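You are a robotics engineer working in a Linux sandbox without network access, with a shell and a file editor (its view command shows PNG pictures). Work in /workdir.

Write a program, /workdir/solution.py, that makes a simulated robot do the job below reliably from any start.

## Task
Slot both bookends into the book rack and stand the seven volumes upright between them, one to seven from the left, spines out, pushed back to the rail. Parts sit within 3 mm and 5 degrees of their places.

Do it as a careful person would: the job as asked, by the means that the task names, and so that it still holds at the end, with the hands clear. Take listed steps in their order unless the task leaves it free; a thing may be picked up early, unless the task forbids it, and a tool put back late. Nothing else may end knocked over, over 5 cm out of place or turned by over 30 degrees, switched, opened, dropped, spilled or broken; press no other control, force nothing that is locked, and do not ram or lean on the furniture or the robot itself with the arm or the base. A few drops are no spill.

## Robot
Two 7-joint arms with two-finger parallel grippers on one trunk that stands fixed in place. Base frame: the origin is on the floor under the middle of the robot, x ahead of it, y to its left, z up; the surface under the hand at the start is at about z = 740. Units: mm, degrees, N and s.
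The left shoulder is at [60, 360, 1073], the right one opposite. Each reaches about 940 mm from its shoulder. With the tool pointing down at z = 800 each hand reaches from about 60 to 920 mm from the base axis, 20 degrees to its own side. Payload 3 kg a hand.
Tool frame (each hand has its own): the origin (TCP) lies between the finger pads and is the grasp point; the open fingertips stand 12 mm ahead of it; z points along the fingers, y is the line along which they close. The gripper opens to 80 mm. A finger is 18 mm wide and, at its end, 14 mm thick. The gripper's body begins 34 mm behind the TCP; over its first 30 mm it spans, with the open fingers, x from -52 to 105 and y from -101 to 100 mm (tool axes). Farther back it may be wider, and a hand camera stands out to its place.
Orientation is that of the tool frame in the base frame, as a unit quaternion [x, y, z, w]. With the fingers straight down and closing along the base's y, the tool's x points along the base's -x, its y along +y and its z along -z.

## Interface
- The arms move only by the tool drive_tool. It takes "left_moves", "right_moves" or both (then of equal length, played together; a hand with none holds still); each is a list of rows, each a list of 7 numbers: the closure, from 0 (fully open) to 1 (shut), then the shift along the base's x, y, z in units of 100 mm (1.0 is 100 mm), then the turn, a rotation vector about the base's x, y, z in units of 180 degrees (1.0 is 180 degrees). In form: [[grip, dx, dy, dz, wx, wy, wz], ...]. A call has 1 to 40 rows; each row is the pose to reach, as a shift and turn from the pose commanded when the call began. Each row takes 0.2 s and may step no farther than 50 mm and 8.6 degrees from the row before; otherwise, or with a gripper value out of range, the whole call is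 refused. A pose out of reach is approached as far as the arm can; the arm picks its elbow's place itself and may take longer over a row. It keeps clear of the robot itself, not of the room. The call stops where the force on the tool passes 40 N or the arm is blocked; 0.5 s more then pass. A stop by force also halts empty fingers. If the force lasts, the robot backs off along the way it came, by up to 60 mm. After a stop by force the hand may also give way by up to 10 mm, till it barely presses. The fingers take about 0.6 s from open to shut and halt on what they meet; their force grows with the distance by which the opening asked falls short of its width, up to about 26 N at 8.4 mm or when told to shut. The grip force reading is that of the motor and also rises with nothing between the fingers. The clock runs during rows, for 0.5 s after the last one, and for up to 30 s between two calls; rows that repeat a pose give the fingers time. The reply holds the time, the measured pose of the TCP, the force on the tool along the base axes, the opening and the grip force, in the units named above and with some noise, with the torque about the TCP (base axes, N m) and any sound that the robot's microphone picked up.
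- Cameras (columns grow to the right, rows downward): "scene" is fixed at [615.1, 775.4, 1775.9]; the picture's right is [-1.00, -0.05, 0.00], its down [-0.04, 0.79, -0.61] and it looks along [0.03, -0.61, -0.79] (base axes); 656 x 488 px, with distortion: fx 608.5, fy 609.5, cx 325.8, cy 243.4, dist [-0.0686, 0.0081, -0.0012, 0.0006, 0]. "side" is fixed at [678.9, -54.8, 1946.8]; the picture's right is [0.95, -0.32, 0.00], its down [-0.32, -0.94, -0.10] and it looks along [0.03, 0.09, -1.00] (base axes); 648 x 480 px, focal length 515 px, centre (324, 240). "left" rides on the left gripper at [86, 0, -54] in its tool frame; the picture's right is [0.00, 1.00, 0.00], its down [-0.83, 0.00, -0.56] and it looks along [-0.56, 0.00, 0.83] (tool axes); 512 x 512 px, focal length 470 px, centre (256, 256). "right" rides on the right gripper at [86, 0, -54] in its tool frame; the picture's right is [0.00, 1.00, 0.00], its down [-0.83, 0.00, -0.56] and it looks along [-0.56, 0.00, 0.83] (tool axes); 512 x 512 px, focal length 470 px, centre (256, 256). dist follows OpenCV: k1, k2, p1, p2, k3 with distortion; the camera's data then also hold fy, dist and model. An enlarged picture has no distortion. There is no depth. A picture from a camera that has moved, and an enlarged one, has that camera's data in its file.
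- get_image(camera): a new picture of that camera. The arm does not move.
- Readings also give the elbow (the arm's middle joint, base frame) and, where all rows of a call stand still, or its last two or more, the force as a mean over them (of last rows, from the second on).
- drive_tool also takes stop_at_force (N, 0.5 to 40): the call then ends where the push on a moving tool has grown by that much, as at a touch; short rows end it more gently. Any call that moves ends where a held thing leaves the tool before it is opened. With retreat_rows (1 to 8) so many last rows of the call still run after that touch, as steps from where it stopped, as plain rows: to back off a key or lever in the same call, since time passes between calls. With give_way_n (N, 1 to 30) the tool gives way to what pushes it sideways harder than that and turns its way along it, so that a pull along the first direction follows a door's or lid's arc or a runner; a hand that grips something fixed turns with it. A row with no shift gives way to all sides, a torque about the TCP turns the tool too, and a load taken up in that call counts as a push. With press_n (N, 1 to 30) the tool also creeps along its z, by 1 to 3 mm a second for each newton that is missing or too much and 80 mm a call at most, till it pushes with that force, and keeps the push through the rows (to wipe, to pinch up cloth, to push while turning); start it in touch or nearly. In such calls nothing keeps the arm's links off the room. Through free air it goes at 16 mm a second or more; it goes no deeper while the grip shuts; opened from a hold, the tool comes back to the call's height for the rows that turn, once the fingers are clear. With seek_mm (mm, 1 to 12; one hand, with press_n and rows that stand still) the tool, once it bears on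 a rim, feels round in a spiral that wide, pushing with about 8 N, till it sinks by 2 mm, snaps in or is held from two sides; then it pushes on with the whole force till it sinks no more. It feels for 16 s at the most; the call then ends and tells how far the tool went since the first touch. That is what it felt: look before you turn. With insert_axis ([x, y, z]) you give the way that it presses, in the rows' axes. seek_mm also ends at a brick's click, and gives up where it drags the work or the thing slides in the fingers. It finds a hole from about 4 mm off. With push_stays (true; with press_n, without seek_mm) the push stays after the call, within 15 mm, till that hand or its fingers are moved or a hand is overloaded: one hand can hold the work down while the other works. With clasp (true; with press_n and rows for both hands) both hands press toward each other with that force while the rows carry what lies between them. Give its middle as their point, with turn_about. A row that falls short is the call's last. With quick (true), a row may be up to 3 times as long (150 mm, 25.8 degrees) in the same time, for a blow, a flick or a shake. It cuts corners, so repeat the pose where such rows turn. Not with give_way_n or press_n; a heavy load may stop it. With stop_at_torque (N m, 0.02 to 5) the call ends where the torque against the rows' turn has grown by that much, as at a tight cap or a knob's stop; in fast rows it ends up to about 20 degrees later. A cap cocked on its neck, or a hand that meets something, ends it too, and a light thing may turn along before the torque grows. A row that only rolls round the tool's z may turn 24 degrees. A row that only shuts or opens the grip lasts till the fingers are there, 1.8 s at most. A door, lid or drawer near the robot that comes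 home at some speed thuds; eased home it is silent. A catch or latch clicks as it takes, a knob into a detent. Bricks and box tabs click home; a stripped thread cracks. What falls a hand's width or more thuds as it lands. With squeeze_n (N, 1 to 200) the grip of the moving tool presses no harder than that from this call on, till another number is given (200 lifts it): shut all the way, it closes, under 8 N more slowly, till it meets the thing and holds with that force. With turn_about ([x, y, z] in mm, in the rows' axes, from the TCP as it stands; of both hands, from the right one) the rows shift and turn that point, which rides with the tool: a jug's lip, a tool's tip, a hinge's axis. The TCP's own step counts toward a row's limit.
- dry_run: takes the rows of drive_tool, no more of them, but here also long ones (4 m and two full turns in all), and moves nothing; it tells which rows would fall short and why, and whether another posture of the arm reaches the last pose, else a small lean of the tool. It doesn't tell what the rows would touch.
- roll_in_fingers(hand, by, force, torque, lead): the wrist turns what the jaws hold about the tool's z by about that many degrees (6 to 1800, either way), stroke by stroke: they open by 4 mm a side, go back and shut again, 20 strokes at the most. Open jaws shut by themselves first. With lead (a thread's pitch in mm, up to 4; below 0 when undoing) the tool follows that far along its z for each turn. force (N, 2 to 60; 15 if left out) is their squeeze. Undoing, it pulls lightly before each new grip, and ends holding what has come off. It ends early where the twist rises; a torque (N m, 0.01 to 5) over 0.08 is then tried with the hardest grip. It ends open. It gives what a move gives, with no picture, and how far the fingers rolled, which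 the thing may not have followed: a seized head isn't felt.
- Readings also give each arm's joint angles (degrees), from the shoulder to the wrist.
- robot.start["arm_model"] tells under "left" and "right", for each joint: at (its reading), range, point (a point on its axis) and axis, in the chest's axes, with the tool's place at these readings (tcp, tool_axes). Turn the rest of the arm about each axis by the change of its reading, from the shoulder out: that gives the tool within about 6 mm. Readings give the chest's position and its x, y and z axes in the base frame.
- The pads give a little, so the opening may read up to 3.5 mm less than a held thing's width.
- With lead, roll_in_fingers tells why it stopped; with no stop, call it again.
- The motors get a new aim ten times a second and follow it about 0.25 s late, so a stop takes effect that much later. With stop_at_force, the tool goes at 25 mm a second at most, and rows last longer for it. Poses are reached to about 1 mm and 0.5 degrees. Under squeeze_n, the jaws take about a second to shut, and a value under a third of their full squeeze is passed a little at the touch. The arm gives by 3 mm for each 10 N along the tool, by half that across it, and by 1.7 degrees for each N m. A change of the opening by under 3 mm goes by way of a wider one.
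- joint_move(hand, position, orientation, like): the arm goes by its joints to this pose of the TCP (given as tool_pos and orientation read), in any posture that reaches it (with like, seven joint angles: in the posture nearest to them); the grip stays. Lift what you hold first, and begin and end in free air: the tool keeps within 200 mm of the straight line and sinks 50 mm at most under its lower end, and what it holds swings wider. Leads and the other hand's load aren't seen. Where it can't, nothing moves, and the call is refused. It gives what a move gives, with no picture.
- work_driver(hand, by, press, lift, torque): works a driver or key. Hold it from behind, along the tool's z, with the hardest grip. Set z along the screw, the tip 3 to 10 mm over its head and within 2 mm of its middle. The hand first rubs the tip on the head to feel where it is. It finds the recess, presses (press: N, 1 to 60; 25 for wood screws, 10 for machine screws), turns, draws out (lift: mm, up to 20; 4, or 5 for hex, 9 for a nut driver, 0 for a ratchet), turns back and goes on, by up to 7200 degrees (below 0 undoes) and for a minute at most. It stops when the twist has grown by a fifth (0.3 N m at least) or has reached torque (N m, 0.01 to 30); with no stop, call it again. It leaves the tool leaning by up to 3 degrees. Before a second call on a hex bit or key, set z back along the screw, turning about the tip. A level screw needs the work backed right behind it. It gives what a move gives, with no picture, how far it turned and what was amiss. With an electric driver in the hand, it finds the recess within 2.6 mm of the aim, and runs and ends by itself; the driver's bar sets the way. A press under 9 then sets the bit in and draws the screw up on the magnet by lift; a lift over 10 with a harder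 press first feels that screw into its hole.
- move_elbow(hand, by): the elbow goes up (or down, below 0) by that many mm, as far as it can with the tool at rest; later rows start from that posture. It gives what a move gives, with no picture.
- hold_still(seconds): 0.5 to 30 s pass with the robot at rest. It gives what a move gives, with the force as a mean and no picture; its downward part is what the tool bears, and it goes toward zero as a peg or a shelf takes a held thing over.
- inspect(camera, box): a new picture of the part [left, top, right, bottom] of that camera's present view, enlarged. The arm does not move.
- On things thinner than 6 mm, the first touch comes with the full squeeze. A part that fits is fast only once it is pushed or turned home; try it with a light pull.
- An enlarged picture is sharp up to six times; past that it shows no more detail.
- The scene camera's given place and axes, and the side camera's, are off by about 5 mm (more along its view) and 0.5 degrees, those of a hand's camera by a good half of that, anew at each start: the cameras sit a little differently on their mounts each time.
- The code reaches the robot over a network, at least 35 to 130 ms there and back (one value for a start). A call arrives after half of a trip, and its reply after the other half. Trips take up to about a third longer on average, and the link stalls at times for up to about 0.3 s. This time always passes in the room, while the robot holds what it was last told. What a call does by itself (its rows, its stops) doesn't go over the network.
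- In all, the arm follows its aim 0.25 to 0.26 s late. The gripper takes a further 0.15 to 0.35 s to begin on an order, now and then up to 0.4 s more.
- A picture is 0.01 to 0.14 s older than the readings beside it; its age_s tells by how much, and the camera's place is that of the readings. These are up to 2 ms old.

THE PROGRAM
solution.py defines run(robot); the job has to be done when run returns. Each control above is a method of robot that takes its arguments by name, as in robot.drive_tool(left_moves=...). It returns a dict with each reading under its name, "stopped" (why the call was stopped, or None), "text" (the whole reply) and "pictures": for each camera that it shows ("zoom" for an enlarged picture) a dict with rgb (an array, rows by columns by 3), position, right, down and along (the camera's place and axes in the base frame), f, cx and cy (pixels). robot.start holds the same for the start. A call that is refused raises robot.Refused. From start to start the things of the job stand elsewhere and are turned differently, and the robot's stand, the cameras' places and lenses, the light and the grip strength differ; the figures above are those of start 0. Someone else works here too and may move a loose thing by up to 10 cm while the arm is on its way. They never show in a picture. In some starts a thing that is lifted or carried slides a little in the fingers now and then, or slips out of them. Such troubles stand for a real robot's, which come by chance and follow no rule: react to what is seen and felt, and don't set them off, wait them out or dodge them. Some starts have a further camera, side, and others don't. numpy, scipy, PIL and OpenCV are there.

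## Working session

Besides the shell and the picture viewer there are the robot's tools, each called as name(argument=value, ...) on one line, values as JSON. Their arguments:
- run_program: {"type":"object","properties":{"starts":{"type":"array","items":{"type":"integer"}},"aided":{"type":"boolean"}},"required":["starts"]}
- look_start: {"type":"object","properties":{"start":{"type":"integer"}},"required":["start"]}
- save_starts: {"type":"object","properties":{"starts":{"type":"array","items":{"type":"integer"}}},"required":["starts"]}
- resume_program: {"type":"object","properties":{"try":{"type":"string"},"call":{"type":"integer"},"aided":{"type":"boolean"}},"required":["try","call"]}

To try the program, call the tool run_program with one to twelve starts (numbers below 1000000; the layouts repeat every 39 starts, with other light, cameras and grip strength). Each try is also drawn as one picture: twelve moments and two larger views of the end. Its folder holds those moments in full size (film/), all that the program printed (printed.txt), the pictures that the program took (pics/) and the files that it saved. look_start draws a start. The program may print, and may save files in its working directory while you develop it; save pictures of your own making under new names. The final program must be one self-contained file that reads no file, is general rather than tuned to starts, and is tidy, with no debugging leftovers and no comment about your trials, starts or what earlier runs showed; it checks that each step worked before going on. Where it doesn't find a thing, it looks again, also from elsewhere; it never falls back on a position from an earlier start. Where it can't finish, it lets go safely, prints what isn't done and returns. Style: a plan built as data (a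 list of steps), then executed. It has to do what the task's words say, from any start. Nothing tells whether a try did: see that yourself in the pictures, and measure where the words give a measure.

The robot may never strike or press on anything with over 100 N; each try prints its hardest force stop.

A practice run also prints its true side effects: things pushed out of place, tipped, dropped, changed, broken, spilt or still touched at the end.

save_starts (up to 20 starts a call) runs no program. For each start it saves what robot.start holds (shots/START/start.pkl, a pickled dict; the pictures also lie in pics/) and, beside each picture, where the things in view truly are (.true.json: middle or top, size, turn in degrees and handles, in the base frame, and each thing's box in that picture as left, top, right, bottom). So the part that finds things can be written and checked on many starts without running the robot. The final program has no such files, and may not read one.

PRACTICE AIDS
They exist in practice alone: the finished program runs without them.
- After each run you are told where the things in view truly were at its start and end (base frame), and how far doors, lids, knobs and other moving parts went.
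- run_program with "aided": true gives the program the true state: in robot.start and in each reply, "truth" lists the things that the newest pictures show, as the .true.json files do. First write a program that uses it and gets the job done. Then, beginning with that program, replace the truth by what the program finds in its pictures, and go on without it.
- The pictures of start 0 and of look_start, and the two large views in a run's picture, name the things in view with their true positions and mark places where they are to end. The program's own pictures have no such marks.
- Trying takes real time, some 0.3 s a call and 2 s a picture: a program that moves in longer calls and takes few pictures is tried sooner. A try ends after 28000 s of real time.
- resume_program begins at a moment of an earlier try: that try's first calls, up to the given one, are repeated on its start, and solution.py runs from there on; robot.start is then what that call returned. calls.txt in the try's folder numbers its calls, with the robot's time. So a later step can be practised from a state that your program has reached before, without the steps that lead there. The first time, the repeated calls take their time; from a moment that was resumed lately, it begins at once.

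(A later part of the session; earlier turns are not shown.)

```bash
cd /workdir; cat > summ.py <<'E'
import json,pickle,os,glob
for s in range(39):
    th={}
    allt=[]
    for c in ['scene','side','left','right']:
        f=f'shots/{s}/pics/000_{c}.true.json'
        if os.path.exists(f):
            for t in json.load(open(f))['things']:
                k=(t['name'],tuple(t.get('centre',[])))
                if k not in th: th[k]=t
    d=pickle.load(open(f'shots/{s}/start.pkl','rb'))
    print('==',s,list(d['pictures']),d['left_tool_pos'],d['right_tool_pos'],d['chest position'], d['pictures']['scene']['position'])
    for k,t in th.items():
        print('   ',t['name'][:16].ljust(16),t.get('centre'),t.get('size'),t.get('yaw'),t.get('tilt'),t.get('foot_top_z'), {a:b for a,b in t.items() if a not in('name','centre','size','yaw','tilt','foot_top_z','box')} or '')
E
python3 summ.py > summ.txt; sed -n 24,70p summ.txt; grep == summ.txt; grep "book rack" summ.txt; awk '{print $1,$2}' summ.txt | grep -v == | sort | uniq -c
```

```text
    long book holder [631.0, -251.0, 755.0] [249.0, 160.0, 30.0] -101.0 0 [740.0, 770.0] 
    book card        [800.0, -255.0, 740.0] None None None None {'corners': [[838.0, -318.0, 740.0], [838.0, -192.0, 740.0], [762.0, -192.0, 740.0], [762.0, -318.0, 740.0]], 'top_z': 741.0}
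    small book holde [709.0, 309.0, 755.0] [200.0, 160.0, 30.0] -85.0 0 [740.0, 770.0] 
    ink pad          [830.0, -400.0, 748.0] [110.0, 144.0, 16.0] -90.0 0 [740.0, 756.0] 
    book card        [910.0, -245.0, 740.0] None None None None {'corners': [[948.0, -308.0, 740.0], [948.0, -181.0, 740.0], [872.0, -182.0, 740.0], [872.0, -308.0, 740.0]], 'top_z': 741.0}
    rubber stamp     [800.0, -500.0, 779.0] [62.0, 32.0, 78.0] -82.0 0 [740.0, 818.0] 
== 2 ['scene', 'right', 'left', 'side'] [677.5, 151.6, 1100.4] [461.8, -242.7, 1056.0] [-0.1, -0.1, 1073.1] [1226.8  335.9 1369.5]
    book rack        [781.0, -63.0, 774.0] [230.0, 136.0, 68.0] 118.0 0 [740.0, 808.0] 
    slot-in bookend  [575.0, 283.0, 830.0] [2.0, 100.0, 165.0] -87.0 1 [748.0, 913.0] 
    teal volume      [578.0, 232.0, 800.0] [24.0, 105.0, 150.0] -87.0 90 [748.0, 853.0] 
    orange volume    [580.0, 183.0, 800.0] [19.0, 105.0, 150.0] -87.0 90 [748.0, 853.0] 
    purple volume    [583.0, 134.0, 800.0] [27.0, 105.0, 150.0] -87.0 90 [748.0, 853.0] 
    yellow volume    [527.0, -178.0, 800.0] [26.0, 105.0, 150.0] -81.0 90 [748.0, 853.0] 
    blue volume      [535.0, -227.0, 800.0] [18.0, 105.0, 150.0] -81.0 90 [748.0, 853.0] 
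    red volume       [543.0, -275.0, 800.0] [22.0, 105.0, 150.0] -81.0 90 [748.0, 853.0] 
    green volume     [551.0, -323.0, 800.0] [21.0, 105.0, 150.0] -81.0 90 [748.0, 853.0] 
    slot-in bookend  [559.0, -374.0, 830.0] [2.0, 100.0, 165.0] -81.0 1 [748.0, 913.0] 
    long book holder [543.0, -275.0, 755.0] [249.0, 160.0, 30.0] -81.0 0 [740.0, 770.0] 
    small book holde [579.0, 208.0, 755.0] [200.0, 160.0, 30.0] -87.0 0 [740.0, 770.0] 
    book card        [750.0, -355.0, 740.0] None None None None {'corners': [[788.0, -418.0, 740.0], [788.0, -292.0, 740.0], [712.0, -292.0, 740.0], [712.0, -418.0, 740.0]], 'top_z': 741.0}
== 3 ['scene', 'right', 'left', 'side'] [528.4, 160.0, 1010.5] [473.5, -345.6, 1061.9] [-0.0, -0.1, 1072.8] [1021.1  166.3 1657.8]
    book rack        [752.0, -52.0, 774.0] [230.0, 136.0, 68.0] 79.0 0 [740.0, 808.0] 
    slot-in bookend  [524.0, 217.0, 830.0] [2.0, 100.0, 165.0] -91.0 1 [748.0, 913.0] 
    teal volume      [523.0, 166.0, 800.0] [24.0, 105.0, 150.0] -91.0 90 [748.0, 853.0] 
    orange volume    [521.0, 117.0, 800.0] [19.0, 105.0, 150.0] -91.0 90 [748.0, 853.0] 
    purple volume    [520.0, 68.0, 800.0] [27.0, 105.0, 150.0] -91.0 90 [748.0, 853.0] 
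    yellow volume    [592.0, -282.0, 800.0] [26.0, 105.0, 150.0] -103.0 90 [748.0, 853.0] 
    blue volume      [582.0, -330.0, 800.0] [18.0, 105.0, 150.0] -103.0 90 [748.0, 853.0] 
    red volume       [571.0, -377.0, 800.0] [22.0, 105.0, 150.0] -103.0 90 [748.0, 853.0] 
    green volume     [560.0, -425.0, 800.0] [21.0, 105.0, 150.0] -103.0 90 [748.0, 853.0] 
    slot-in bookend  [549.0, -475.0, 830.0] [2.0, 100.0, 165.0] -103.0 1 [748.0, 913.0] 
    small book holde [522.0, 142.0, 755.0] [200.0, 160.0, 30.0] -91.0 0 [740.0, 770.0] 
    long book holder [571.0, -377.0, 755.0] [249.0, 160.0, 30.0] -103.0 0 [740.0, 770.0] 
    book card        [750.0, -355.0, 740.0] None None None None {'corners': [[788.0, -418.0, 740.0], [788.0, -292.0, 740.0], [712.0, -292.0, 740.0], [712.0, -418.0, 740.0]], 'top_z': 741.0}
== 4 ['scene', 'right', 'left', 'side'] [657.2, 236.7, 998.4] [598.0, -187.2, 1056.4] [-0.1, 0.1, 1073.2] [1268.8   16.5 1589.2]
    book rack        [805.0, 61.0, 774.0] [230.0, 136.0, 68.0] -174.0 0 [740.0, 808.0] 
    slot-in bookend  [680.0, 389.0, 830.0] [2.0, 100.0, 165.0] -89.0 1 [748.0, 913.0] 
    teal volume      [681.0, 338.0, 800.0] [24.0, 105.0, 150.0] -89.0 90 [748.0, 853.0] 
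    orange volume    [681.0, 289.0, 800.0] [19.0, 105.0, 150.0] -89.0 90 [748.0, 853.0] 
    purple volume    [682.0, 240.0, 800.0] [27.0, 105.0, 150.0] -89.0 90 [748.0, 853.0] 
    yellow volume    [666.0, -201.0, 800.0] [26.0, 105.0, 150.0] -84.0 90 [748.0, 853.0] 
    blue volume      [671.0, -250.0, 800.0] [18.0, 105.0, 150.0] -84.0 90 [748.0, 853.0] 
    red volume       [677.0, -299.0, 800.0] [22.0, 105.0, 150.0] -84.0 90 [748.0, 853.0] 
    green volume     [682.0, -348.0, 800.0] [21.0, 105.0, 150.0] -84.0 90 [748.0, 853.0] 
    slot-in bookend  [688.0, -398.0, 830.0] [2.0, 100.0, 165.0] -84.0 1 [748.0, 913.0] 
    small book holde [681.0, 314.0, 755.0] [200.0, 160.0, 30.0] -89.0 0 [740.0, 770.0] 
    long book holder [677.0, -299.0, 755.0] [249.0, 160.0, 30.0] -84.0 0 [740.0, 770.0] 
== 0 ['scene', 'right', 'left', 'side'] [344.6, 668.6, 1026.4] [558.2, -229.7, 1086.6] [0.0, 0.2, 1072.9] [ 615.1  775.4 1775.9]
== 1 ['scene', 'right', 'left', 'side'] [498.5, 209.9, 1085.7] [616.2, -205.1, 1051.0] [0.1, -0.0, 1073.0] [ 646.8  704.5 1423.3]
== 2 ['scene', 'right', 'left', 'side'] [677.5, 151.6, 1100.4] [461.8, -242.7, 1056.0] [-0.1, -0.1, 1073.1] [1226.8  335.9 1369.5]
== 3 ['scene', 'right', 'left', 'side'] [528.4, 160.0, 1010.5] [473.5, -345.6, 1061.9] [-0.0, -0.1, 1072.8] [1021.1  166.3 1657.8]
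== 4 ['scene', 'right', 'left', 'side'] [657.2, 236.7, 998.4] [598.0, -187.2, 1056.4] [-0.1, 0.1, 1073.2] [1268.8   16.5 1589.2]
== 5 ['scene', 'right', 'left', 'side'] [598.8, 250.6, 1081.4] [500.7, -177.7, 1072.9] [0.1, -0.0, 1073.0] [1421.2   23.5 1375.9]
== 6 ['scene', 'right', 'left', 'side'] [600.7, 223.5, 1021.0] [500.9, -250.3, 1081.2] [-0.0, 0.1, 1073.0] [ 991.7 -507.7 1481.2]
== 7 ['scene', 'right', 'left', 'side'] [620.8, 228.8, 999.6] [572.9, -312.4, 1066.4] [0.2, -0.1, 1072.9] [1293.2  -62.5 1386.9]
== 8 ['scene', 'right', 'left', 'side'] [552.1, 286.3, 1038.6] [601.7, -179.8, 1005.3] [-0.1, 0.1, 1072.9] [ 669.3  524.  1606.1]
== 9 ['scene', 'right', 'left', 'side'] [502.2, 225.8, 1100.2] [569.4, -228.7, 1087.3] [0.1, -0.0, 1072.9] [ 101.1 -574.8 1429.7]
== 10 ['scene', 'right', 'left', 'side'] [641.3, 211.5, 1030.5] [563.0, -346.9, 1096.4] [-0.0, 0.1, 1073.1] [1364.2   43.8 1372. ]
== 11 ['scene', 'right', 'left', 'side'] [394.6, 613.7, 1032.9] [517.1, -334.0, 1072.6] [-0.1, 0.0, 1073.1] [ 694.6 -639.2 1741.1]
== 12 ['scene', 'right', 'left', 'side'] [512.6, 241.3, 1097.4] [614.2, -194.4, 1026.2] [0.2, -0.0, 1072.9] [ 658.2  640.2 1539.5]
== 13 ['scene', 'right', 'left', 'side'] [546.2, 279.1, 1092.2] [621.2, -148.7, 994.7] [-0.1, -0.2, 1073.1] [1044.9 -482.8 1449. ]
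== 14 ['scene', 'right', 'left', 'side'] [611.1, 160.5, 995.3] [503.7, -318.2, 1014.6] [-0.0, 0.1, 1072.9] [1342.6 -346.9 1442.8]
== 15 ['scene', 'right', 'left', 'side'] [651.6, 126.1, 1092.9] [571.7, -400.0, 1069.5] [0.0, 0.0, 1073.1] [ 844.2 -625.5 1587.5]
== 16 ['scene', 'right', 'left', 'side'] [579.0, 343.0, 1044.5] [518.3, -193.3, 1040.0] [0.1, -0.0, 1073.0] [ 562.1 -570.3 1471.2]
== 17 ['scene', 'right', 'left', 'side'] [627.0, 255.1, 1078.8] [578.7, -249.5, 1042.7] [0.0, 0.2, 1073.1] [ 289.4  614.1 1507.4]
== 18 ['scene', 'right', 'left', 'side'] [521.0, 160.6, 1077.8] [555.3, -328.9, 1077.8] [0.1, -0.1, 1073.1] [1543.1  279.  1662.8]
== 19 ['scene', 'right', 'left', 'side'] [555.9, 202.2, 1095.8] [554.5, -222.1, 1025.9] [-0.1, 0.1, 1073.0] [1365.9 -239.8 1481.9]
== 20 ['scene', 'right', 'left', 'side'] [651.4, 245.1, 1006.7] [535.5, -280.9, 1019.8] [0.1, 0.0, 1073.0] [ 943.5 -505.8 1616. ]
== 21 ['scene', 'right', 'left', 'side'] [650.3, 239.1, 1074.2] [632.4, -288.4, 1087.7] [-0.1, 0.2, 1073.2] [1089.5 -336.6 1603.1]
== 22 ['scene', 'right', 'left', 'side'] [549.7, 225.4, 1042.7] [557.9, -270.1, 1062.9] [0.0, -0.2, 1073.1] [ 906.9  595.5 1448.3]
== 23 ['scene', 'right', 'left', 'side'] [616.6, 226.7, 1093.7] [374.4, -638.3, 1046.9] [0.2, -0.0, 1073.1] [1601.1 -688.7 1745.5]
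== 24 ['scene', 'right', 'left', 'side'] [626.3, 252.5, 1065.2] [554.0, -242.9, 1063.7] [0.0, 0.0, 1073.0] [1204.7 -323.9 1625.3]
== 25 ['scene', 'right', 'left', 'side'] [332.9, 678.8, 1009.1] [547.1, -131.9, 991.4] [0.2, 0.0, 1073.0] [1308.5  383.1 1566.2]
== 26 ['scene', 'right', 'left', 'side'] [549.8, 257.3, 1037.6] [512.0, -268.0, 1059.0] [-0.1, -0.1, 1073.1] [ 511.  -895.3 1782.5]
== 27 ['scene', 'right', 'left', 'side'] [512.6, 229.2, 1040.3] [623.8, -254.4, 1047.5] [-0.1, -0.0, 1073.0] [1164.7  180.8 1594.8]
== 28 ['scene', 'right', 'left', 'side'] [520.2, 152.6, 1085.6] [558.5, -276.2, 1099.8] [-0.1, -0.0, 1073.1] [1001.9  393.3 1425.4]
== 29 ['scene', 'right', 'left', 'side'] [380.5, 631.2, 997.6] [489.6, -274.7, 1039.9] [0.1, 0.0, 1073.0] [ 250.7  788.7 1619.3]
== 30 ['scene', 'right', 'left', 'side'] [492.3, 146.9, 1087.7] [574.3, -338.7, 1012.2] [0.0, -0.1, 1073.0] [1352.5   57.9 1833.4]
== 31 ['scene', 'right', 'left', 'side'] [610.9, 197.8, 1079.8] [590.2, -327.9, 1067.3] [-0.1, 0.1, 1072.8] [1078.7  -72.9 1604.4]
== 32 ['scene', 'right', 'left', 'side'] [544.6, 181.2, 1041.2] [450.2, -261.3, 1067.6] [-0.0, -0.0, 1072.9] [ 804.9  406.2 1607. ]
== 33 ['scene', 'right', 'left', 'side'] [599.3, 316.6, 1057.8] [563.9, -152.5, 1049.3] [-0.0, 0.1, 1073.0] [ 772.8 -507.4 1519.1]
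== 34 ['scene', 'right', 'left', 'side'] [546.7, 260.8, 1048.2] [657.1, -216.8, 1001.0] [0.1, -0.1, 1073.0] [1207.3  370.2 1501.2]
== 35 ['scene', 'right', 'left', 'side'] [613.8, 208.0, 1084.7] [609.2, -284.7, 1031.4] [-0.0, 0.0, 1073.1] [1362.9  274.6 1347.5]
== 36 ['scene', 'right', 'left', 'side'] [594.8, 198.2, 1005.8] [459.0, -276.0, 1046.7] [-0.1, -0.1, 1073.1] [1413.3  410.1 1738.3]
== 37 ['scene', 'right', 'left', 'side'] [580.2, 134.7, 991.9] [570.9, -274.9, 1008.5] [-0.1, 0.0, 1073.1] [ 141.7 -645.5 1352. ]
== 38 ['scene', 'right', 'left', 'side'] [604.6, 146.5, 1027.8] [578.9, -325.5, 1087.4] [-0.1, 0.0, 1072.9] [ 618.8 -766.  1468.7]
    book rack        [796.0, 62.0, 774.0] [230.0, 136.0, 68.0] 36.0 0 [740.0, 808.0] 
    book rack        [805.0, 46.0, 774.0] [230.0, 136.0, 68.0] 123.0 0 [740.0, 808.0] 
    book rack        [781.0, -63.0, 774.0] [230.0, 136.0, 68.0] 118.0 0 [740.0, 808.0] 
    book rack        [752.0, -52.0, 774.0] [230.0, 136.0, 68.0] 79.0 0 [740.0, 808.0] 
    book rack        [805.0, 61.0, 774.0] [230.0, 136.0, 68.0] -174.0 0 [740.0, 808.0] 
    book rack        [839.0, 56.0, 774.0] [230.0, 136.0, 68.0] 20.0 0 [740.0, 808.0] 
    book rack        [825.0, 20.0, 774.0] [230.0, 136.0, 68.0] -1.0 0 [740.0, 808.0] 
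    book rack        [757.0, 9.0, 774.0] [230.0, 136.0, 68.0] -92.0 0 [740.0, 808.0] 
    book rack        [760.0, 68.0, 774.0] [230.0, 136.0, 68.0] 150.0 0 [740.0, 808.0] 
    book rack        [616.0, 15.0, 774.0] [230.0, 136.0, 68.0] 135.0 0 [740.0, 808.0] 
    book rack        [716.0, -90.0, 774.0] [230.0, 136.0, 68.0] -123.0 0 [740.0, 808.0] 
    book rack        [813.0, -41.0, 774.0] [230.0, 136.0, 68.0] 152.0 0 [740.0, 808.0] 
    book rack        [841.0, 40.0, 774.0] [230.0, 136.0, 68.0] -115.0 0 [740.0, 808.0] 
    book rack        [751.0, 82.0, 774.0] [230.0, 136.0, 68.0] -43.0 0 [740.0, 808.0] 
    book rack        [871.0, -127.0, 774.0] [230.0, 136.0, 68.0] -91.0 0 [740.0, 808.0] 
    book rack        [657.0, -51.0, 774.0] [230.0, 136.0, 68.0] -177.0 0 [740.0, 808.0] 
    book rack        [833.0, 83.0, 774.0] [230.0, 136.0, 68.0] -108.0 0 [740.0, 808.0] 
    book rack        [435.0, -12.0, 774.0] [230.0, 136.0, 68.0] -3.0 0 [740.0, 808.0] 
    book rack        [776.0, -69.0, 774.0] [230.0, 136.0, 68.0] 146.0 0 [740.0, 808.0] 
    book rack        [856.0, -11.0, 774.0] [230.0, 136.0, 68.0] 53.0 0 [740.0, 808.0] 
    book rack        [808.0, -58.0, 774.0] [230.0, 136.0, 68.0] -84.0 0 [740.0, 808.0] 
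    book rack        [799.0, -79.0, 774.0] [230.0, 136.0, 68.0] 163.0 0 [740.0, 808.0] 
    book rack        [829.0, -6.0, 774.0] [230.0, 136.0, 68.0] 100.0 0 [740.0, 808.0] 
    book rack        [814.0, 38.0, 774.0] [230.0, 136.0, 68.0] -96.0 0 [740.0, 808.0] 
    book rack        [805.0, -54.0, 774.0] [230.0, 136.0, 68.0] -124.0 0 [740.0, 808.0] 
    book rack        [717.0, 88.0, 774.0] [230.0, 136.0, 68.0] -168.0 0 [740.0, 808.0] 
    book rack        [697.0, -42.0, 774.0] [230.0, 136.0, 68.0] -91.0 0 [740.0, 808.0] 
    book rack        [820.0, 7.0, 774.0] [230.0, 136.0, 68.0] -173.0 0 [740.0, 808.0] 
    book rack        [673.0, -46.0, 774.0] [230.0, 136.0, 68.0] -96.0 0 [740.0, 808.0] 
    book rack        [820.0, -20.0, 774.0] [230.0, 136.0, 68.0] 117.0 0 [740.0, 808.0] 
    book rack        [712.0, -32.0, 774.0] [230.0, 136.0, 68.0] -5.0 0 [740.0, 808.0] 
    book rack        [659.0, -98.0, 774.0] [230.0, 136.0, 68.0] -22.0 0 [740.0, 808.0] 
    book rack        [663.0, -57.0, 774.0] [230.0, 136.0, 68.0] -90.0 0 [740.0, 808.0] 
    book rack        [704.0, 44.0, 774.0] [230.0, 136.0, 68.0] 160.0 0 [740.0, 808.0] 
    book rack        [834.0, 25.0, 774.0] [230.0, 136.0, 68.0] -80.0 0 [740.0, 808.0] 
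    book rack        [864.0, 21.0, 774.0] [230.0, 136.0, 68.0] 71.0 0 [740.0, 808.0] 
    book rack        [756.0, -26.0, 774.0] [230.0, 136.0, 68.0] -163.0 0 [740.0, 808.0] 
    book rack        [724.0, -51.0, 774.0] [230.0, 136.0, 68.0] 87.0 0 [740.0, 808.0] 
    book rack        [860.0, -77.0, 774.0] [230.0, 136.0, 68.0] -177.0 0 [740.0, 808.0] 
     39 blue volume
     37 book card
     39 book rack
     39 green volume
     15 ink pad
     37 long book
      1 open book
     39 orange volume
     39 purple volume
     39 red volume
     10 rubber stamp
     78 slot-in bookend
     35 small book
      1 teal textbook
     39 teal volume
     39 yellow volume
```

```bash
cd /workdir; python3 - <<'E'
import pickle, numpy as np, cv2
from PIL import Image
for cam in ['scene','side']:
  for k in range(0,39,12):
    ims=[]
    for s in range(k,min(k+12,39)):
        d=pickle.load(open(f'shots/{s}/start.pkl','rb'))
        im=cv2.resize(d['pictures'][cam]['rgb'],(520,390),interpolation=cv2.INTER_AREA).copy()
        cv2.putText(im,str(s),(5,25),0,0.9,(255,255,0),2)
        ims.append(im)
    while len(ims)<12: ims.append(np.zeros_like(ims[0]))
    Image.fromarray(np.vstack([np.hstack(ims[i:i+3]) for i in range(0,12,3)])).save(f'pics/sheet_{cam}_{k}.png')
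E
grep -E "==|holde|rack" summ.txt | cut -c1-80 | awk '{printf "%s", ($1=="==" ? "\n"$2" " : substr($1,1,5)" "$4" "$5" "$10" | ")}' | head -5; python3 - <<'E'
import json,glob,numpy as np
for s in range(39):
    th={}
    for f in glob.glob(f'/workdir/shots/{s}/pics/*.true.json'):
        for t in json.load(open(f))['things']:
            th[t['name']]=t
    print(s,*[f"{n[:6]} {th[n]['centre'][:2]} {th[n]['yaw']} |" for n in ['book rack','orange volume','red volume']])
E
```

```text
0 book 62.0, 774.0] 0 | long [646.0, -220.0, -97.0 | 
1 book 46.0, 774.0] 0 | long [631.0, -251.0, -101.0 | small [709.0, 309.0, -85.0 | 
2 book -63.0, 774.0] 0 | long [543.0, -275.0, -81.0 | small [579.0, 208.0, -87.0 | 
3 book -52.0, 774.0] 0 | small [522.0, 142.0, -91.0 | long [571.0, -377.0, -103.0 | 
0 book r [796.0, 62.0] 36.0 | orange [789.0, 320.0] -64.0 | red vo [646.0, -220.0] -97.0 |
1 book r [805.0, 46.0] 123.0 | orange [712.0, 284.0] -85.0 | red vo [631.0, -251.0] -101.0 |
2 book r [781.0, -63.0] 118.0 | orange [580.0, 183.0] -87.0 | red vo [543.0, -275.0] -81.0 |
3 book r [752.0, -52.0] 79.0 | orange [521.0, 117.0] -91.0 | red vo [571.0, -377.0] -103.0 |
4 book r [805.0, 61.0] -174.0 | orange [681.0, 289.0] -89.0 | red vo [677.0, -299.0] -84.0 |
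5 book r [839.0, 56.0] 20.0 | orange [725.0, 254.0] -88.0 | red vo [704.0, -238.0] -86.0 |
6 book r [825.0, 20.0] -1.0 | orange [705.0, 218.0] -79.0 | red vo [662.0, -206.0] -100.0 |
7 book r [757.0, 9.0] -92.0 | orange [687.0, 230.0] -87.0 | red vo [608.0, -295.0] -81.0 |
8 book r [760.0, 68.0] 150.0 | orange [801.0, 298.0] -76.0 | red vo [724.0, -214.0] -107.0 |
9 book r [616.0, 15.0] 135.0 | orange [547.0, 280.0] -89.0 | red vo [515.0, -282.0] -82.0 |
10 book r [716.0, -90.0] -123.0 | orange [565.0, 167.0] -78.0 | red vo [560.0, -390.0] -109.0 |
11 book r [813.0, -41.0] 152.0 | orange [768.0, 186.0] -89.0 | red vo [790.0, -377.0] -89.0 |
12 book r [841.0, 40.0] -115.0 | orange [665.0, 285.0] -98.0 | red vo [667.0, -265.0] -102.0 |
13 book r [751.0, 82.0] -43.0 | orange [661.0, 325.0] -75.0 | red vo [564.0, -236.0] -89.0 |
14 book r [871.0, -127.0] -91.0 | orange [662.0, 40.0] -106.0 | red vo [682.0, -391.0] -78.0 |
15 book r [657.0, -51.0] -177.0 | orange [536.0, 165.0] -85.0 | red vo [563.0, -361.0] -113.0 |
16 book r [833.0, 83.0] -108.0 | orange [811.0, 330.0] -79.0 | red vo [680.0, -199.0] -87.0 |
17 book r [435.0, -12.0] -3.0 | orange [513.0, 221.0] -120.0 | red vo [335.0, -303.0] -98.0 |
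18 book r [776.0, -69.0] 146.0 | orange [769.0, 149.0] -89.0 | red vo [702.0, -358.0] -99.0 |
19 book r [856.0, -11.0] 53.0 | orange [687.0, 239.0] -87.0 | red vo [670.0, -312.0] -77.0 |
20 book r [808.0, -58.0] -84.0 | orange [728.0, 167.0] -87.0 | red vo [663.0, -342.0] -109.0 |
21 book r [799.0, -79.0] 163.0 | orange [722.0, 176.0] -108.0 | red vo [640.0, -340.0] -82.0 |
22 book r [829.0, -6.0] 100.0 | orange [788.0, 227.0] -94.0 | red vo [711.0, -325.0] -91.0 |
23 book r [814.0, 38.0] -96.0 | orange [721.0, 267.0] -93.0 | red vo [794.0, -244.0] -95.0 |
24 book r [805.0, -54.0] -124.0 | orange [679.0, 189.0] -92.0 | red vo [690.0, -371.0] -82.0 |
25 book r [717.0, 88.0] -168.0 | orange [668.0, 314.0] -103.0 | red vo [548.0, -175.0] -80.0 |
26 book r [697.0, -42.0] -91.0 | orange [670.0, 231.0] -81.0 | red vo [625.0, -312.0] -80.0 |
27 book r [820.0, 7.0] -173.0 | orange [704.0, 218.0] -115.0 | red vo [701.0, -298.0] -80.0 |
28 book r [673.0, -46.0] -96.0 | orange [552.0, 207.0] -65.0 | red vo [473.0, -279.0] -88.0 |
29 book r [820.0, -20.0] 117.0 | orange [814.0, 236.0] -92.0 | red vo [682.0, -323.0] -95.0 |
30 book r [712.0, -32.0] -5.0 | orange [657.0, 164.0] -111.0 | red vo [636.0, -318.0] -86.0 |
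31 book r [659.0, -98.0] -22.0 | orange [738.0, 122.0] -74.0 | red vo [581.0, -387.0] -80.0 |
32 book r [663.0, -57.0] -90.0 | orange [662.0, 224.0] -84.0 | red vo [582.0, -338.0] -95.0 |
33 book r [704.0, 44.0] 160.0 | orange [735.0, 248.0] -95.0 | red vo [706.0, -200.0] -90.0 |
34 book r [834.0, 25.0] -80.0 | orange [754.0, 270.0] -91.0 | red vo [728.0, -290.0] -94.0 |
35 book r [864.0, 21.0] 71.0 | orange [739.0, 271.0] -73.0 | red vo [657.0, -279.0] -76.0 |
36 book r [756.0, -26.0] -163.0 | orange [523.0, 165.0] -88.0 | red vo [569.0, -330.0] -88.0 |
37 book r [724.0, -51.0] 87.0 | orange [740.0, 189.0] -87.0 | red vo [695.0, -366.0] -95.0 |
38 book r [860.0, -77.0] -177.0 | orange [813.0, 163.0] -105.0 | red vo [713.0, -383.0] -74.0 |
```

View /workdir/pics/sheet_scene_0.png

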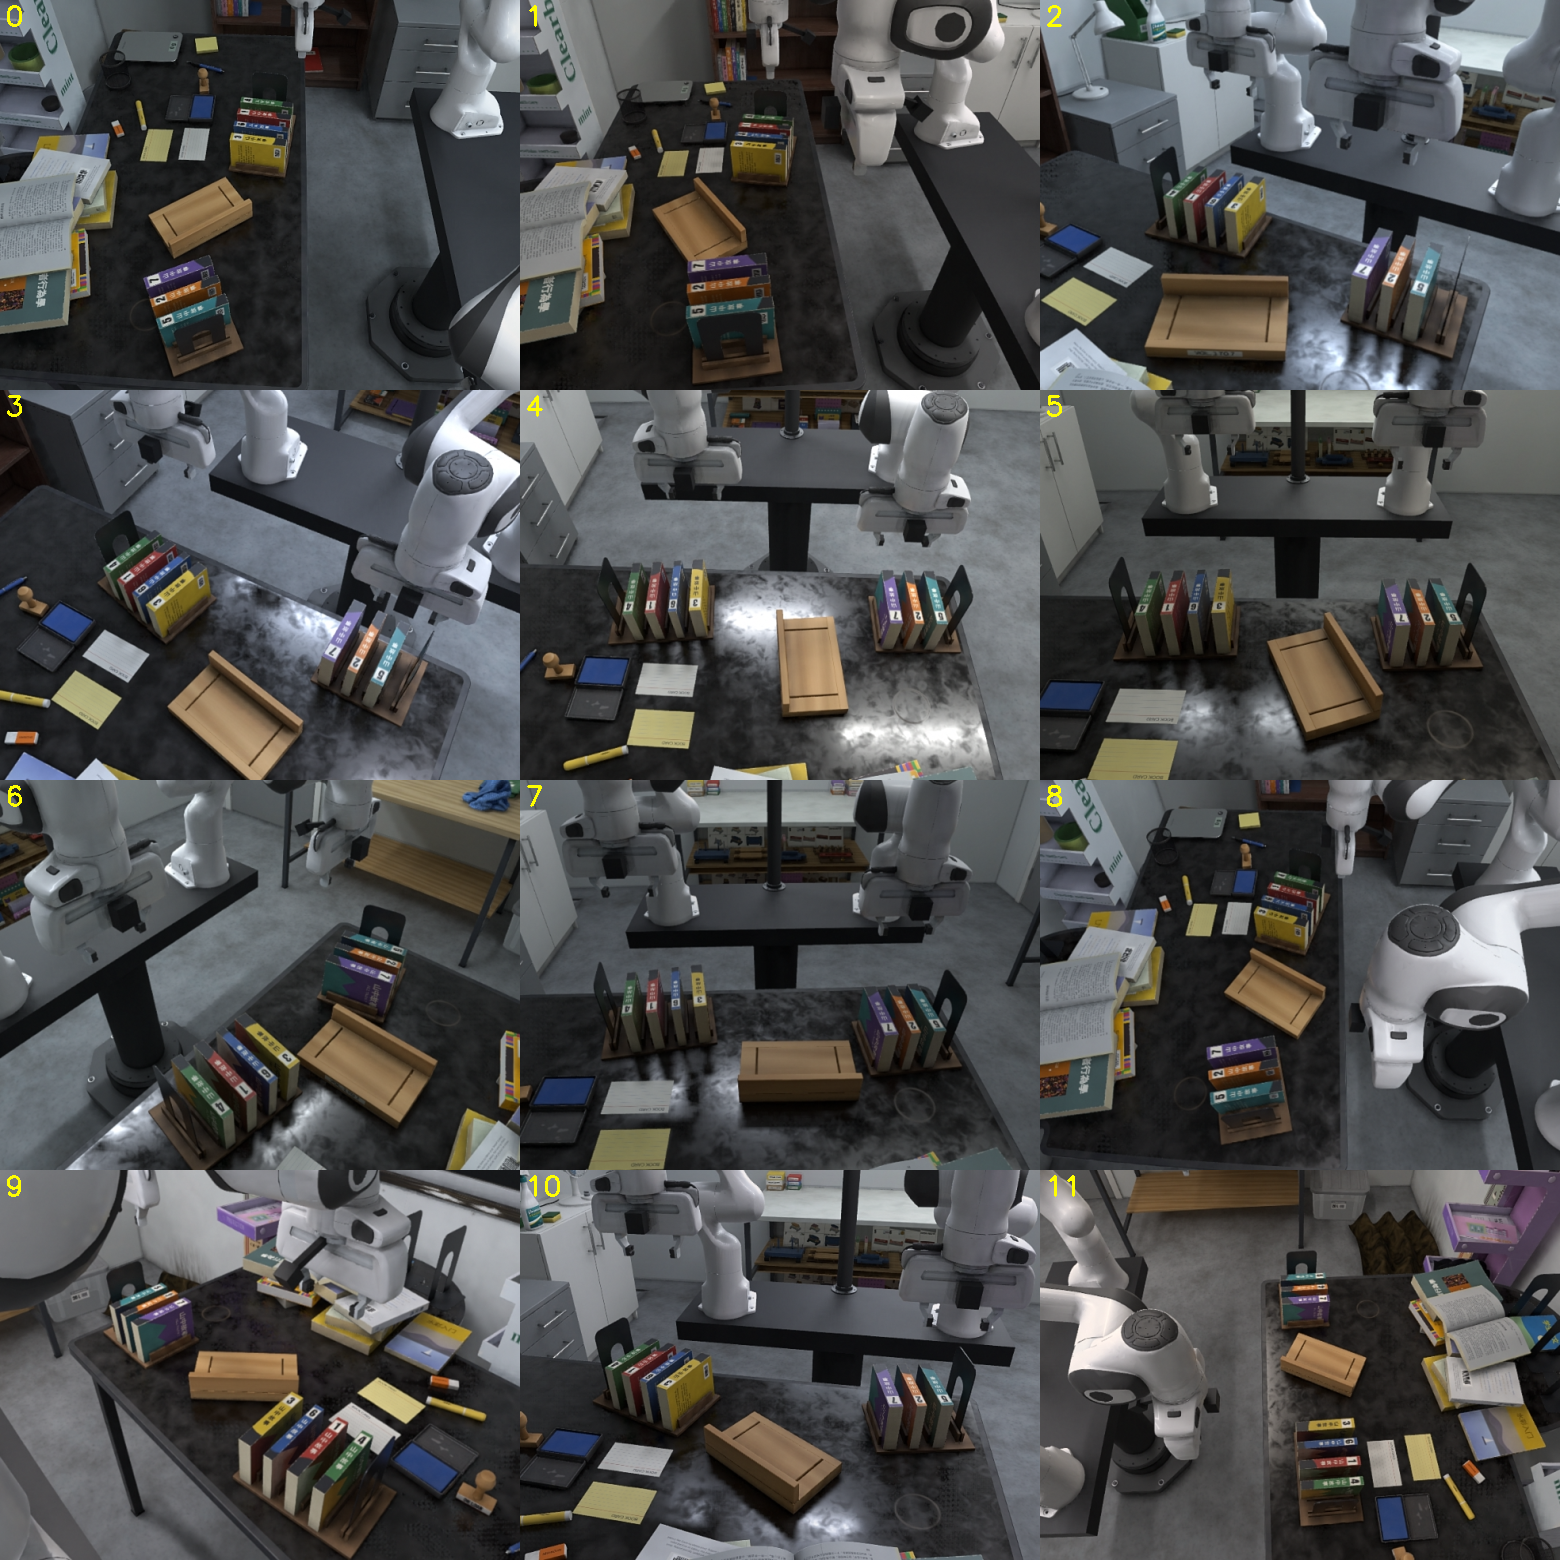

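```bash
cd /workdir; ls -R runs | head -30; python3 - <<'E'
from PIL import Image
a=Image.open('runs/002_start1/pics/000_side.png'); a.resize((a.width*2,a.height*2),Image.LANCZOS).save('pics/a.png')
E
```

```text
runs:
002_start1

runs/002_start1:
pics

runs/002_start1/pics:
000_left.json
000_left.png
000_right.json
000_right.png
000_scene.json
000_scene.png
000_side.json
000_side.png
```

View /workdir/pics/a.png

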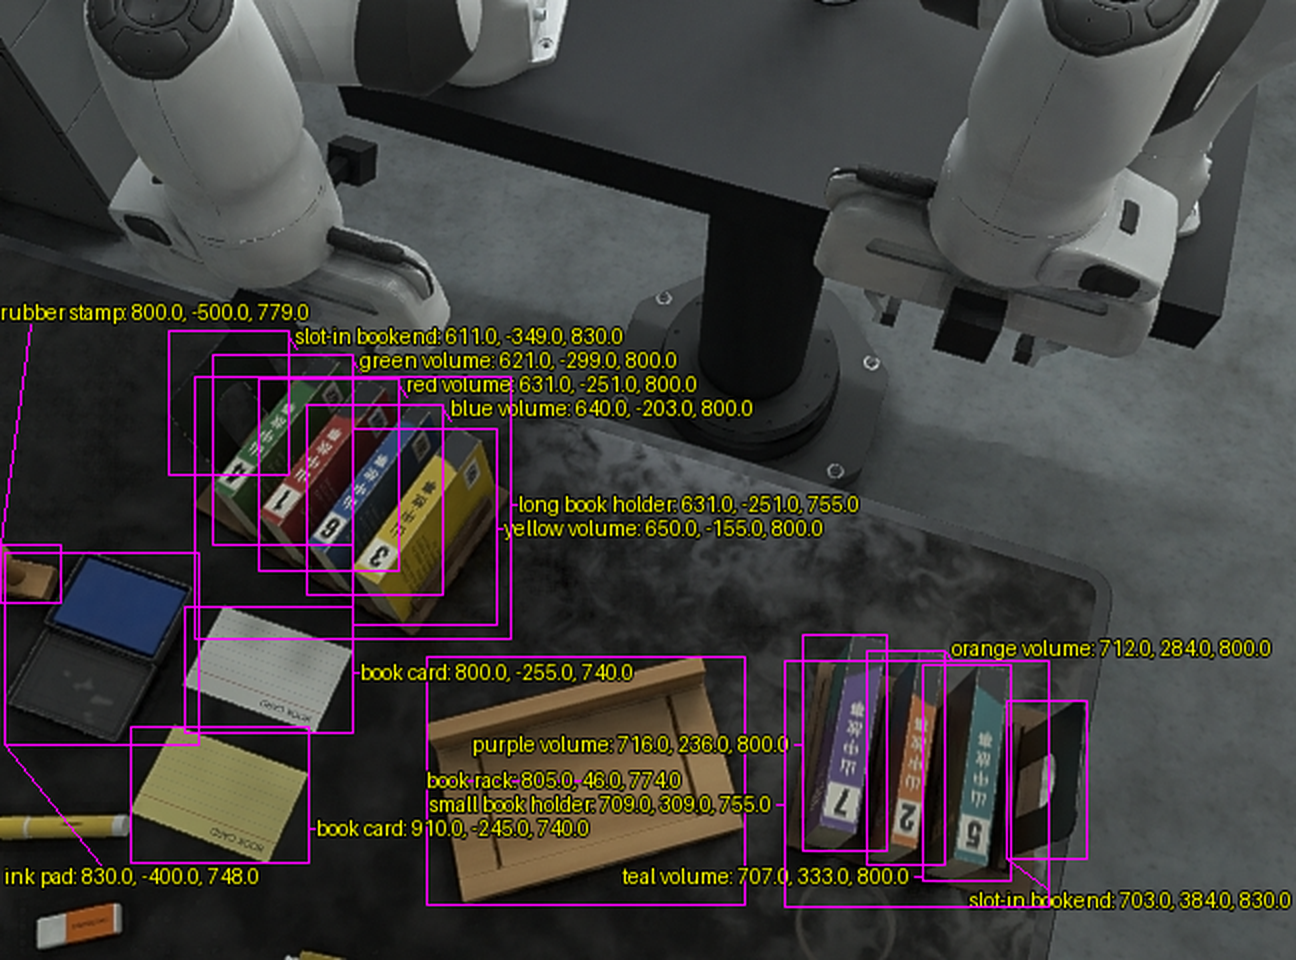

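```bash
cd /workdir; mkdir -p dev
cat > dev/exp_base.py <<'E'
import numpy as np, pickle
from scipy.spatial.transform import Rotation as Rot
from PIL import Image
np.set_printoptions(precision=1,suppress=True)
def Rz(d): return Rot.from_euler('z',d,degrees=True).as_matrix()
def Ry(d): return Rot.from_euler('y',d,degrees=True).as_matrix()
def Rx(d): return Rot.from_euler('x',d,degrees=True).as_matrix()
DOWN=np.diag([-1.,1,-1])
class B:
    def __init__(s,robot):
        s.r=robot; s.last=robot.start; s.g={'left':0.,'right':0.}; s.n=0
    def pose(s,h):
        return np.array(s.last[h+'_tool_pos']),Rot.from_quat(s.last[h+'_orientation']).as_matrix()
    def move(s,h,p=None,R=None,g=None,step=40,ang=8,hold=0,**kw):
        p0,R0=s.pose(h)
        p=p0 if p is None else np.array(p,float); R=R0 if R is None else R
        if g is not None: s.g[h]=g
        w=Rot.from_matrix(R@R0.T).as_rotvec(degrees=True); d=p-p0
        n=int(max(1,np.ceil(np.linalg.norm(d)/step),np.ceil(np.linalg.norm(w)/ang)))
        rows=[[s.g[h],*(d*k/n/100),*(w*k/n/180)] for k in range(1,n+1)]
        rows+= [rows[-1]]*hold
        s.last=s.r.drive_tool(**{h+'_moves':rows},**kw)
        l=s.last
        print('mv',h,p,'->',l[h+'_tool_pos'],'F',l[h+'_ft_force'],'T',l[h+'_torque'],'w',l[h+'_gripper_width'],l[h+'_grip_force'],l['stopped'],'t',l['clock'],list(l.get('pictures',{})))
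        return l
    def pic(s,cam,name,box=None):
        r=s.r.get_image(camera=cam) if box is None else s.r.inspect(camera=cam,box=box)
        p=list(r['pictures'].values())[0]
        pickle.dump((p,r.get('truth')),open(name+'.pkl','wb'))
        return r
def find(truth,name): return [t for t in truth if t['name']==name]
E
cat dev/exp_base.py > solution.py; cat >> solution.py <<'E'
def run(robot):
    b=B(robot); T=robot.start['truth']; print(type(T), T if not isinstance(T,list) else T[0])
    if isinstance(T,dict): T=T['things']
    rk=np.array(find(T,'book rack')[0]['centre'])
    r=b.move('left',[500,400,1100]); print(r['text']); print(list(r))
    # camera straight down above the rack
    R=Ry(34)@DOWN
    b.move('right',[rk[0]-20,rk[1],1000],DOWN)
    r=b.pic('right','a'); print(r['text'],list(r))
    b.move('right',[rk[0]-60,rk[1],920],DOWN)
    b.pic('right','b')
    r=b.pic('right','c',[100,100,356,356]); print(r['text'], {k:(v if k!='rgb' else v.shape) for k,v in r['pictures']['zoom'].items()})
    R=Ry(-30)@DOWN
    b.move('right',[rk[0]-150,rk[1],900],R)
    b.pic('right','d')
    b.move('right',[rk[0]-150,rk[1],1050],DOWN)
    b.move('right',[560,-400,1050],Rz(70)@DOWN)
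    b.move('right',[560,-560,1000],Rz(80)@DOWN)
    b.pic('right','e')
    b.move('left',[660,420,1000],Rz(-80)@DOWN)
    b.pic('left','f')
    b.move('left',[660,300,1000],DOWN)
    b.pic('left','g')
    print(robot.dry_run(left_moves=[[0,2,0,0,0,0,0],[0,3,0,0,0,0,0]])['text'])
E
```

```text
(no output)
```

run_program(starts=[32], aided=true)

```text
start 32: the program ran to its end; ended at 19 s after 17 calls; force stops 0; side effects: none; picture: runs/004_start32/film.png
truly, at the start (base frame, mm): book rack middle [663.0, -57.0, 774.0], turned -90.0 degrees; slot-in bookend middle [651.0, 323.0, 830.0], turned -84.0 degrees; teal volume middle [657.0, 273.0, 800.0], turned -84.0 degrees; orange volume middle [662.0, 224.0, 800.0], turned -84.0 degrees; purple volume middle [668.0, 175.0, 800.0], turned -84.0 degrees; yellow volume middle [590.0, -240.0, 800.0], turned -95.0 degrees; blue volume middle [586.0, -289.0, 800.0], turned -95.0 degrees; red volume middle [582.0, -338.0, 800.0], turned -95.0 degrees; green volume middle [578.0, -387.0, 800.0], turned -95.0 degrees; slot-in bookend middle [574.0, -438.0, 830.0], turned -95.0 degrees; small book holder middle [659.0, 248.0, 755.0], turned -84.0 degrees; long book holder middle [582.0, -338.0, 755.0], turned -95.0 degrees; book card middle [750.0, -305.0, 740.0]
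truly, at the end (base frame, mm): book rack middle [663.0, -57.0, 774.0], turned -90.0 degrees; slot-in bookend middle [651.0, 323.0, 830.0], turned -84.0 degrees; teal volume middle [657.0, 273.0, 800.0], turned -84.0 degrees; orange volume middle [662.0, 224.0, 800.0], turned -84.0 degrees; purple volume middle [668.0, 175.0, 800.0], turned -84.0 degrees; yellow volume middle [590.0, -240.0, 800.0], turned -95.0 degrees; blue volume middle [586.0, -289.0, 800.0], turned -95.0 degrees; red volume middle [582.0, -338.0, 800.0], turned -95.0 degrees; green volume middle [578.0, -387.0, 800.0], turned -95.0 degrees; slot-in bookend middle [574.0, -438.0, 830.0], turned -95.0 degrees; small book holder middle [659.0, 248.0, 755.0], turned -84.0 degrees; rubber stamp middle [750.0, -550.0, 779.0], turned -82.0 degrees; long book holder middle [582.0, -338.0, 755.0], turned -95.0 degrees; pen middle [760.0, -660.0, 745.0], turned -20.0 degrees; ink pad middle [780.0, -450.0, 748.0], turned -90.0 degrees; sticky notes middle [770.0, -780.0, 745.0], turned -78.0 degrees
: [-0.02, 0.0, 0.01]
left_gripper_width: 79.9
left_grip_force: 0.0
left_joint angles: [4.2, -20.0, -8.7, 135.3, -3.1, 64.5, -2.8]
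left_elbow: [28.9, 375.1, 1399.2]
right_tool_pos: [450.1, -261.4, 1067.5]
right_orientation: [0.0, 1.0, 0.0, 0.0]
right_ft_force: [-0.3, 0.3, 0.2]
right_torque: [-0.04, -0.02, 0.02]
right_gripper_width: 80.1
right_grip_force: 0.0
right_joint angles: [8.3, -25.3, 5.5, 145.0, 2.7, 60.2, 12.0]
right_elbow: [0.1, -363.0, 1394.5]
left joints allow a turn about the tool's z of: [250.0, -130.0]
chest position: [-0.0, -0.1, 1072.9]
chest axes: [[1.0, 0.0001, 0.0], [-0.0001, 1.0, 0.0001], [0.0, -0.0001, 1.0]]
['stopped', 'text', 'clock', 'left_tool_pos', 'left_orientation', 'left_ft_force', 'left_torque', 'left_gripper_width', 'left_grip_force', 'left_joint angles', 'left_elbow', 'right_tool_pos', 'right_orientation', 'right_ft_force', 'right_torque', 'right_gripper_width', 'right_grip_force', 'right_joint angles', 'right_elbow', "left joints allow a turn about the tool's z of", 'chest position', 'chest axes', 'truth', 'pictures']
mv right [ 643.  -57. 1000.] -> [643.4, -56.6, 1001.8] F [-0.4, 0.4, -0.4] T [0.02, 0.01, 0.03] w 80.1 0.0 None t 4.0 []
taken ['stopped', 'text', 'taken', 'truth', 'pictures']
mv right [603. -57. 920.] -> [605.1, -60.3, 917.5] F [0.0, 0.4, -1.2] T [-0.02, 0.02, 0.01] w 80.1 0.0 None t 5.4 []
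2.00 times; it has an f, cx and cy of its own {'position': array([518.6, -60.1, 971.3]), 'right': array([-0.,  1., -0.]), 'down': array([0.8, 0. , 0.6]), 'along': array([ 0.6, -0. , -0.8]), 'f': 939.5, 'cx': 312.0, 'cy': 312.0, 'age_s': 0.114, 'rgb': (512, 512, 3)}
mv right [513. -57. 900.] -> [511.3, -54.9, 900.7] F [0.2, 0.0, -0.7] T [-0.01, 0.03, 0.0] w 80.1 0.0 None t 7.0 []
mv right [ 513.  -57. 1050.] -> [511.2, -56.7, 1049.2] F [0.1, -0.6, 0.7] T [0.01, 0.0, -0.05] w 80.1 0.1 None t 8.6 []
mv right [ 560. -400. 1050.] -> [561.4, -400.3, 1050.7] F [0.2, 0.6, -0.1] T [-0.05, 0.04, -0.02] w 80.1 0.1 None t 11.1 []
mv right [ 560. -560. 1000.] -> [558.6, -560.6, 999.3] F [0.0, 0.8, -0.8] T [-0.05, 0.04, 0.05] w 80.1 0.1 None t 12.7 []
mv left [ 660.  420. 1000.] -> [660.6, 419.9, 1000.4] F [-0.1, -0.9, 0.2] T [0.0, -0.01, -0.01] w 79.9 0.0 None t 15.6 []
mv left [ 660.  300. 1000.] -> [660.0, 300.1, 1000.5] F [0.0, 0.5, 0.5] T [-0.01, 0.01, 0.02] w 79.9 0.0 None t 18.5 []
left hand would fall short: row 1, 2 (row 1: the arm is stretched; short by 7.0 mm and 0.0 degrees; no clear posture reaches the last pose from here)
```

```bash
cd /workdir; ls runs/004_start32 runs/004_start32/pics; cat runs/004_start32/calls.txt | cut -c1-200; head -c 1500 runs/004_start32/printed.txt; python3 - <<'E'
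import pickle,numpy as np
from PIL import Image
ims=[pickle.load(open(f'/workdir/runs/004_start32/{n}.pkl','rb'))[0]['rgb'] for n in 'abdefg']
Image.fromarray(np.vstack([np.hstack(ims[:3]),np.hstack(ims[3:])])).save('/workdir/pics/a.png')
E
```

```text
runs/004_start32:
a.pkl
b.pkl
c.pkl
calls.txt
d.pkl
e.pkl
f.pkl
film
film.png
g.pkl
pics
printed.txt
solution.py

runs/004_start32/pics:
000_left.json
000_left.png
000_right.json
000_right.png
000_scene.json
000_scene.png
000_side.json
000_side.png
003_right.json
003_right.png
006_right.json
006_right.png
007_zoom.json
007_zoom.png
009_right.json
009_right.png
014_right.json
014_right.png
016_left.json
016_left.png
019_left.json
019_left.png
1 1.8 s drive_tool
2 4.0 s drive_tool
3 4.1 s get_image
4 5.4 s drive_tool
5 5.5 s get_image
6 5.6 s inspect
7 7.0 s drive_tool
8 7.1 s get_image
9 8.6 s drive_tool
10 11.1 s drive_tool
11 12.7 s drive_tool
12 12.8 s get_image
13 15.6 s drive_tool
14 15.7 s get_image
15 18.5 s drive_tool
16 18.6 s get_image
17 18.7 s dry_run
<class 'list'> {'name': 'book rack', 'centre': [663.0, -57.0, 774.0], 'size': [230.0, 136.0, 68.0], 'yaw': -90.0, 'tilt': 0, 'foot_top_z': [740.0, 808.0]}
mv left [ 500.  400. 1100.] -> [499.2, 400.1, 1100.0] F [0.7, 0.2, 0.4] T [-0.02, 0.0, 0.01] w 79.9 0.0 None t 1.8 []
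clock: 1.8
left_tool_pos: [499.2, 400.1, 1100.0]
left_orientation: [0.001, 1.0, -0.001, 0.001]
left_ft_force: [0.7, 0.2, 0.4]
left_torque: [-0.02, 0.0, 0.01]
left_gripper_width: 79.9
left_grip_force: 0.0
left_joint angles: [4.2, -20.0, -8.7, 135.3, -3.1, 64.5, -2.8]
left_elbow: [28.9, 375.1, 1399.2]
right_tool_pos: [450.1, -261.4, 1067.5]
right_orientation: [0.0, 1.0, 0.0, 0.0]
right_ft_force: [-0.3, 0.3, 0.2]
right_torque: [-0.04, -0.02, 0.02]
right_gripper_width: 80.1
right_grip_force: 0.0
right_joint angles: [8.3, -25.3, 5.5, 145.0, 2.7, 60.2, 12.0]
right_elbow: [0.1, -363.0, 1394.5]
left joints allow a turn about the tool's z of: [250.0, -130.0]
chest position: [-0.0, -0.1, 1072.9]
chest axes: [[1.0, 0.0001, 0.0], [-0.0001, 1.0, 0.0001], [0.0, -0.0001, 1.0]]
['stopped', 'text', 'clock', 'left_tool_pos', 'left_orientation', 'left_ft_force', 'left_torque', 'left_gripper_width', 'left_grip_force', 'left_joint angles', 'left_elbow', 'right_tool_pos', 'right_orientation', 'right_ft_force', 'right_torque', 'right_gripper_width', 'right_grip_force', 'right_joint angles', 'right_elbow', "left joints allow a turn about the tool's z of", 'chest position', 'chest axes', 'truth', 'pictures']
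mv right [ 643.  -57. 10
```

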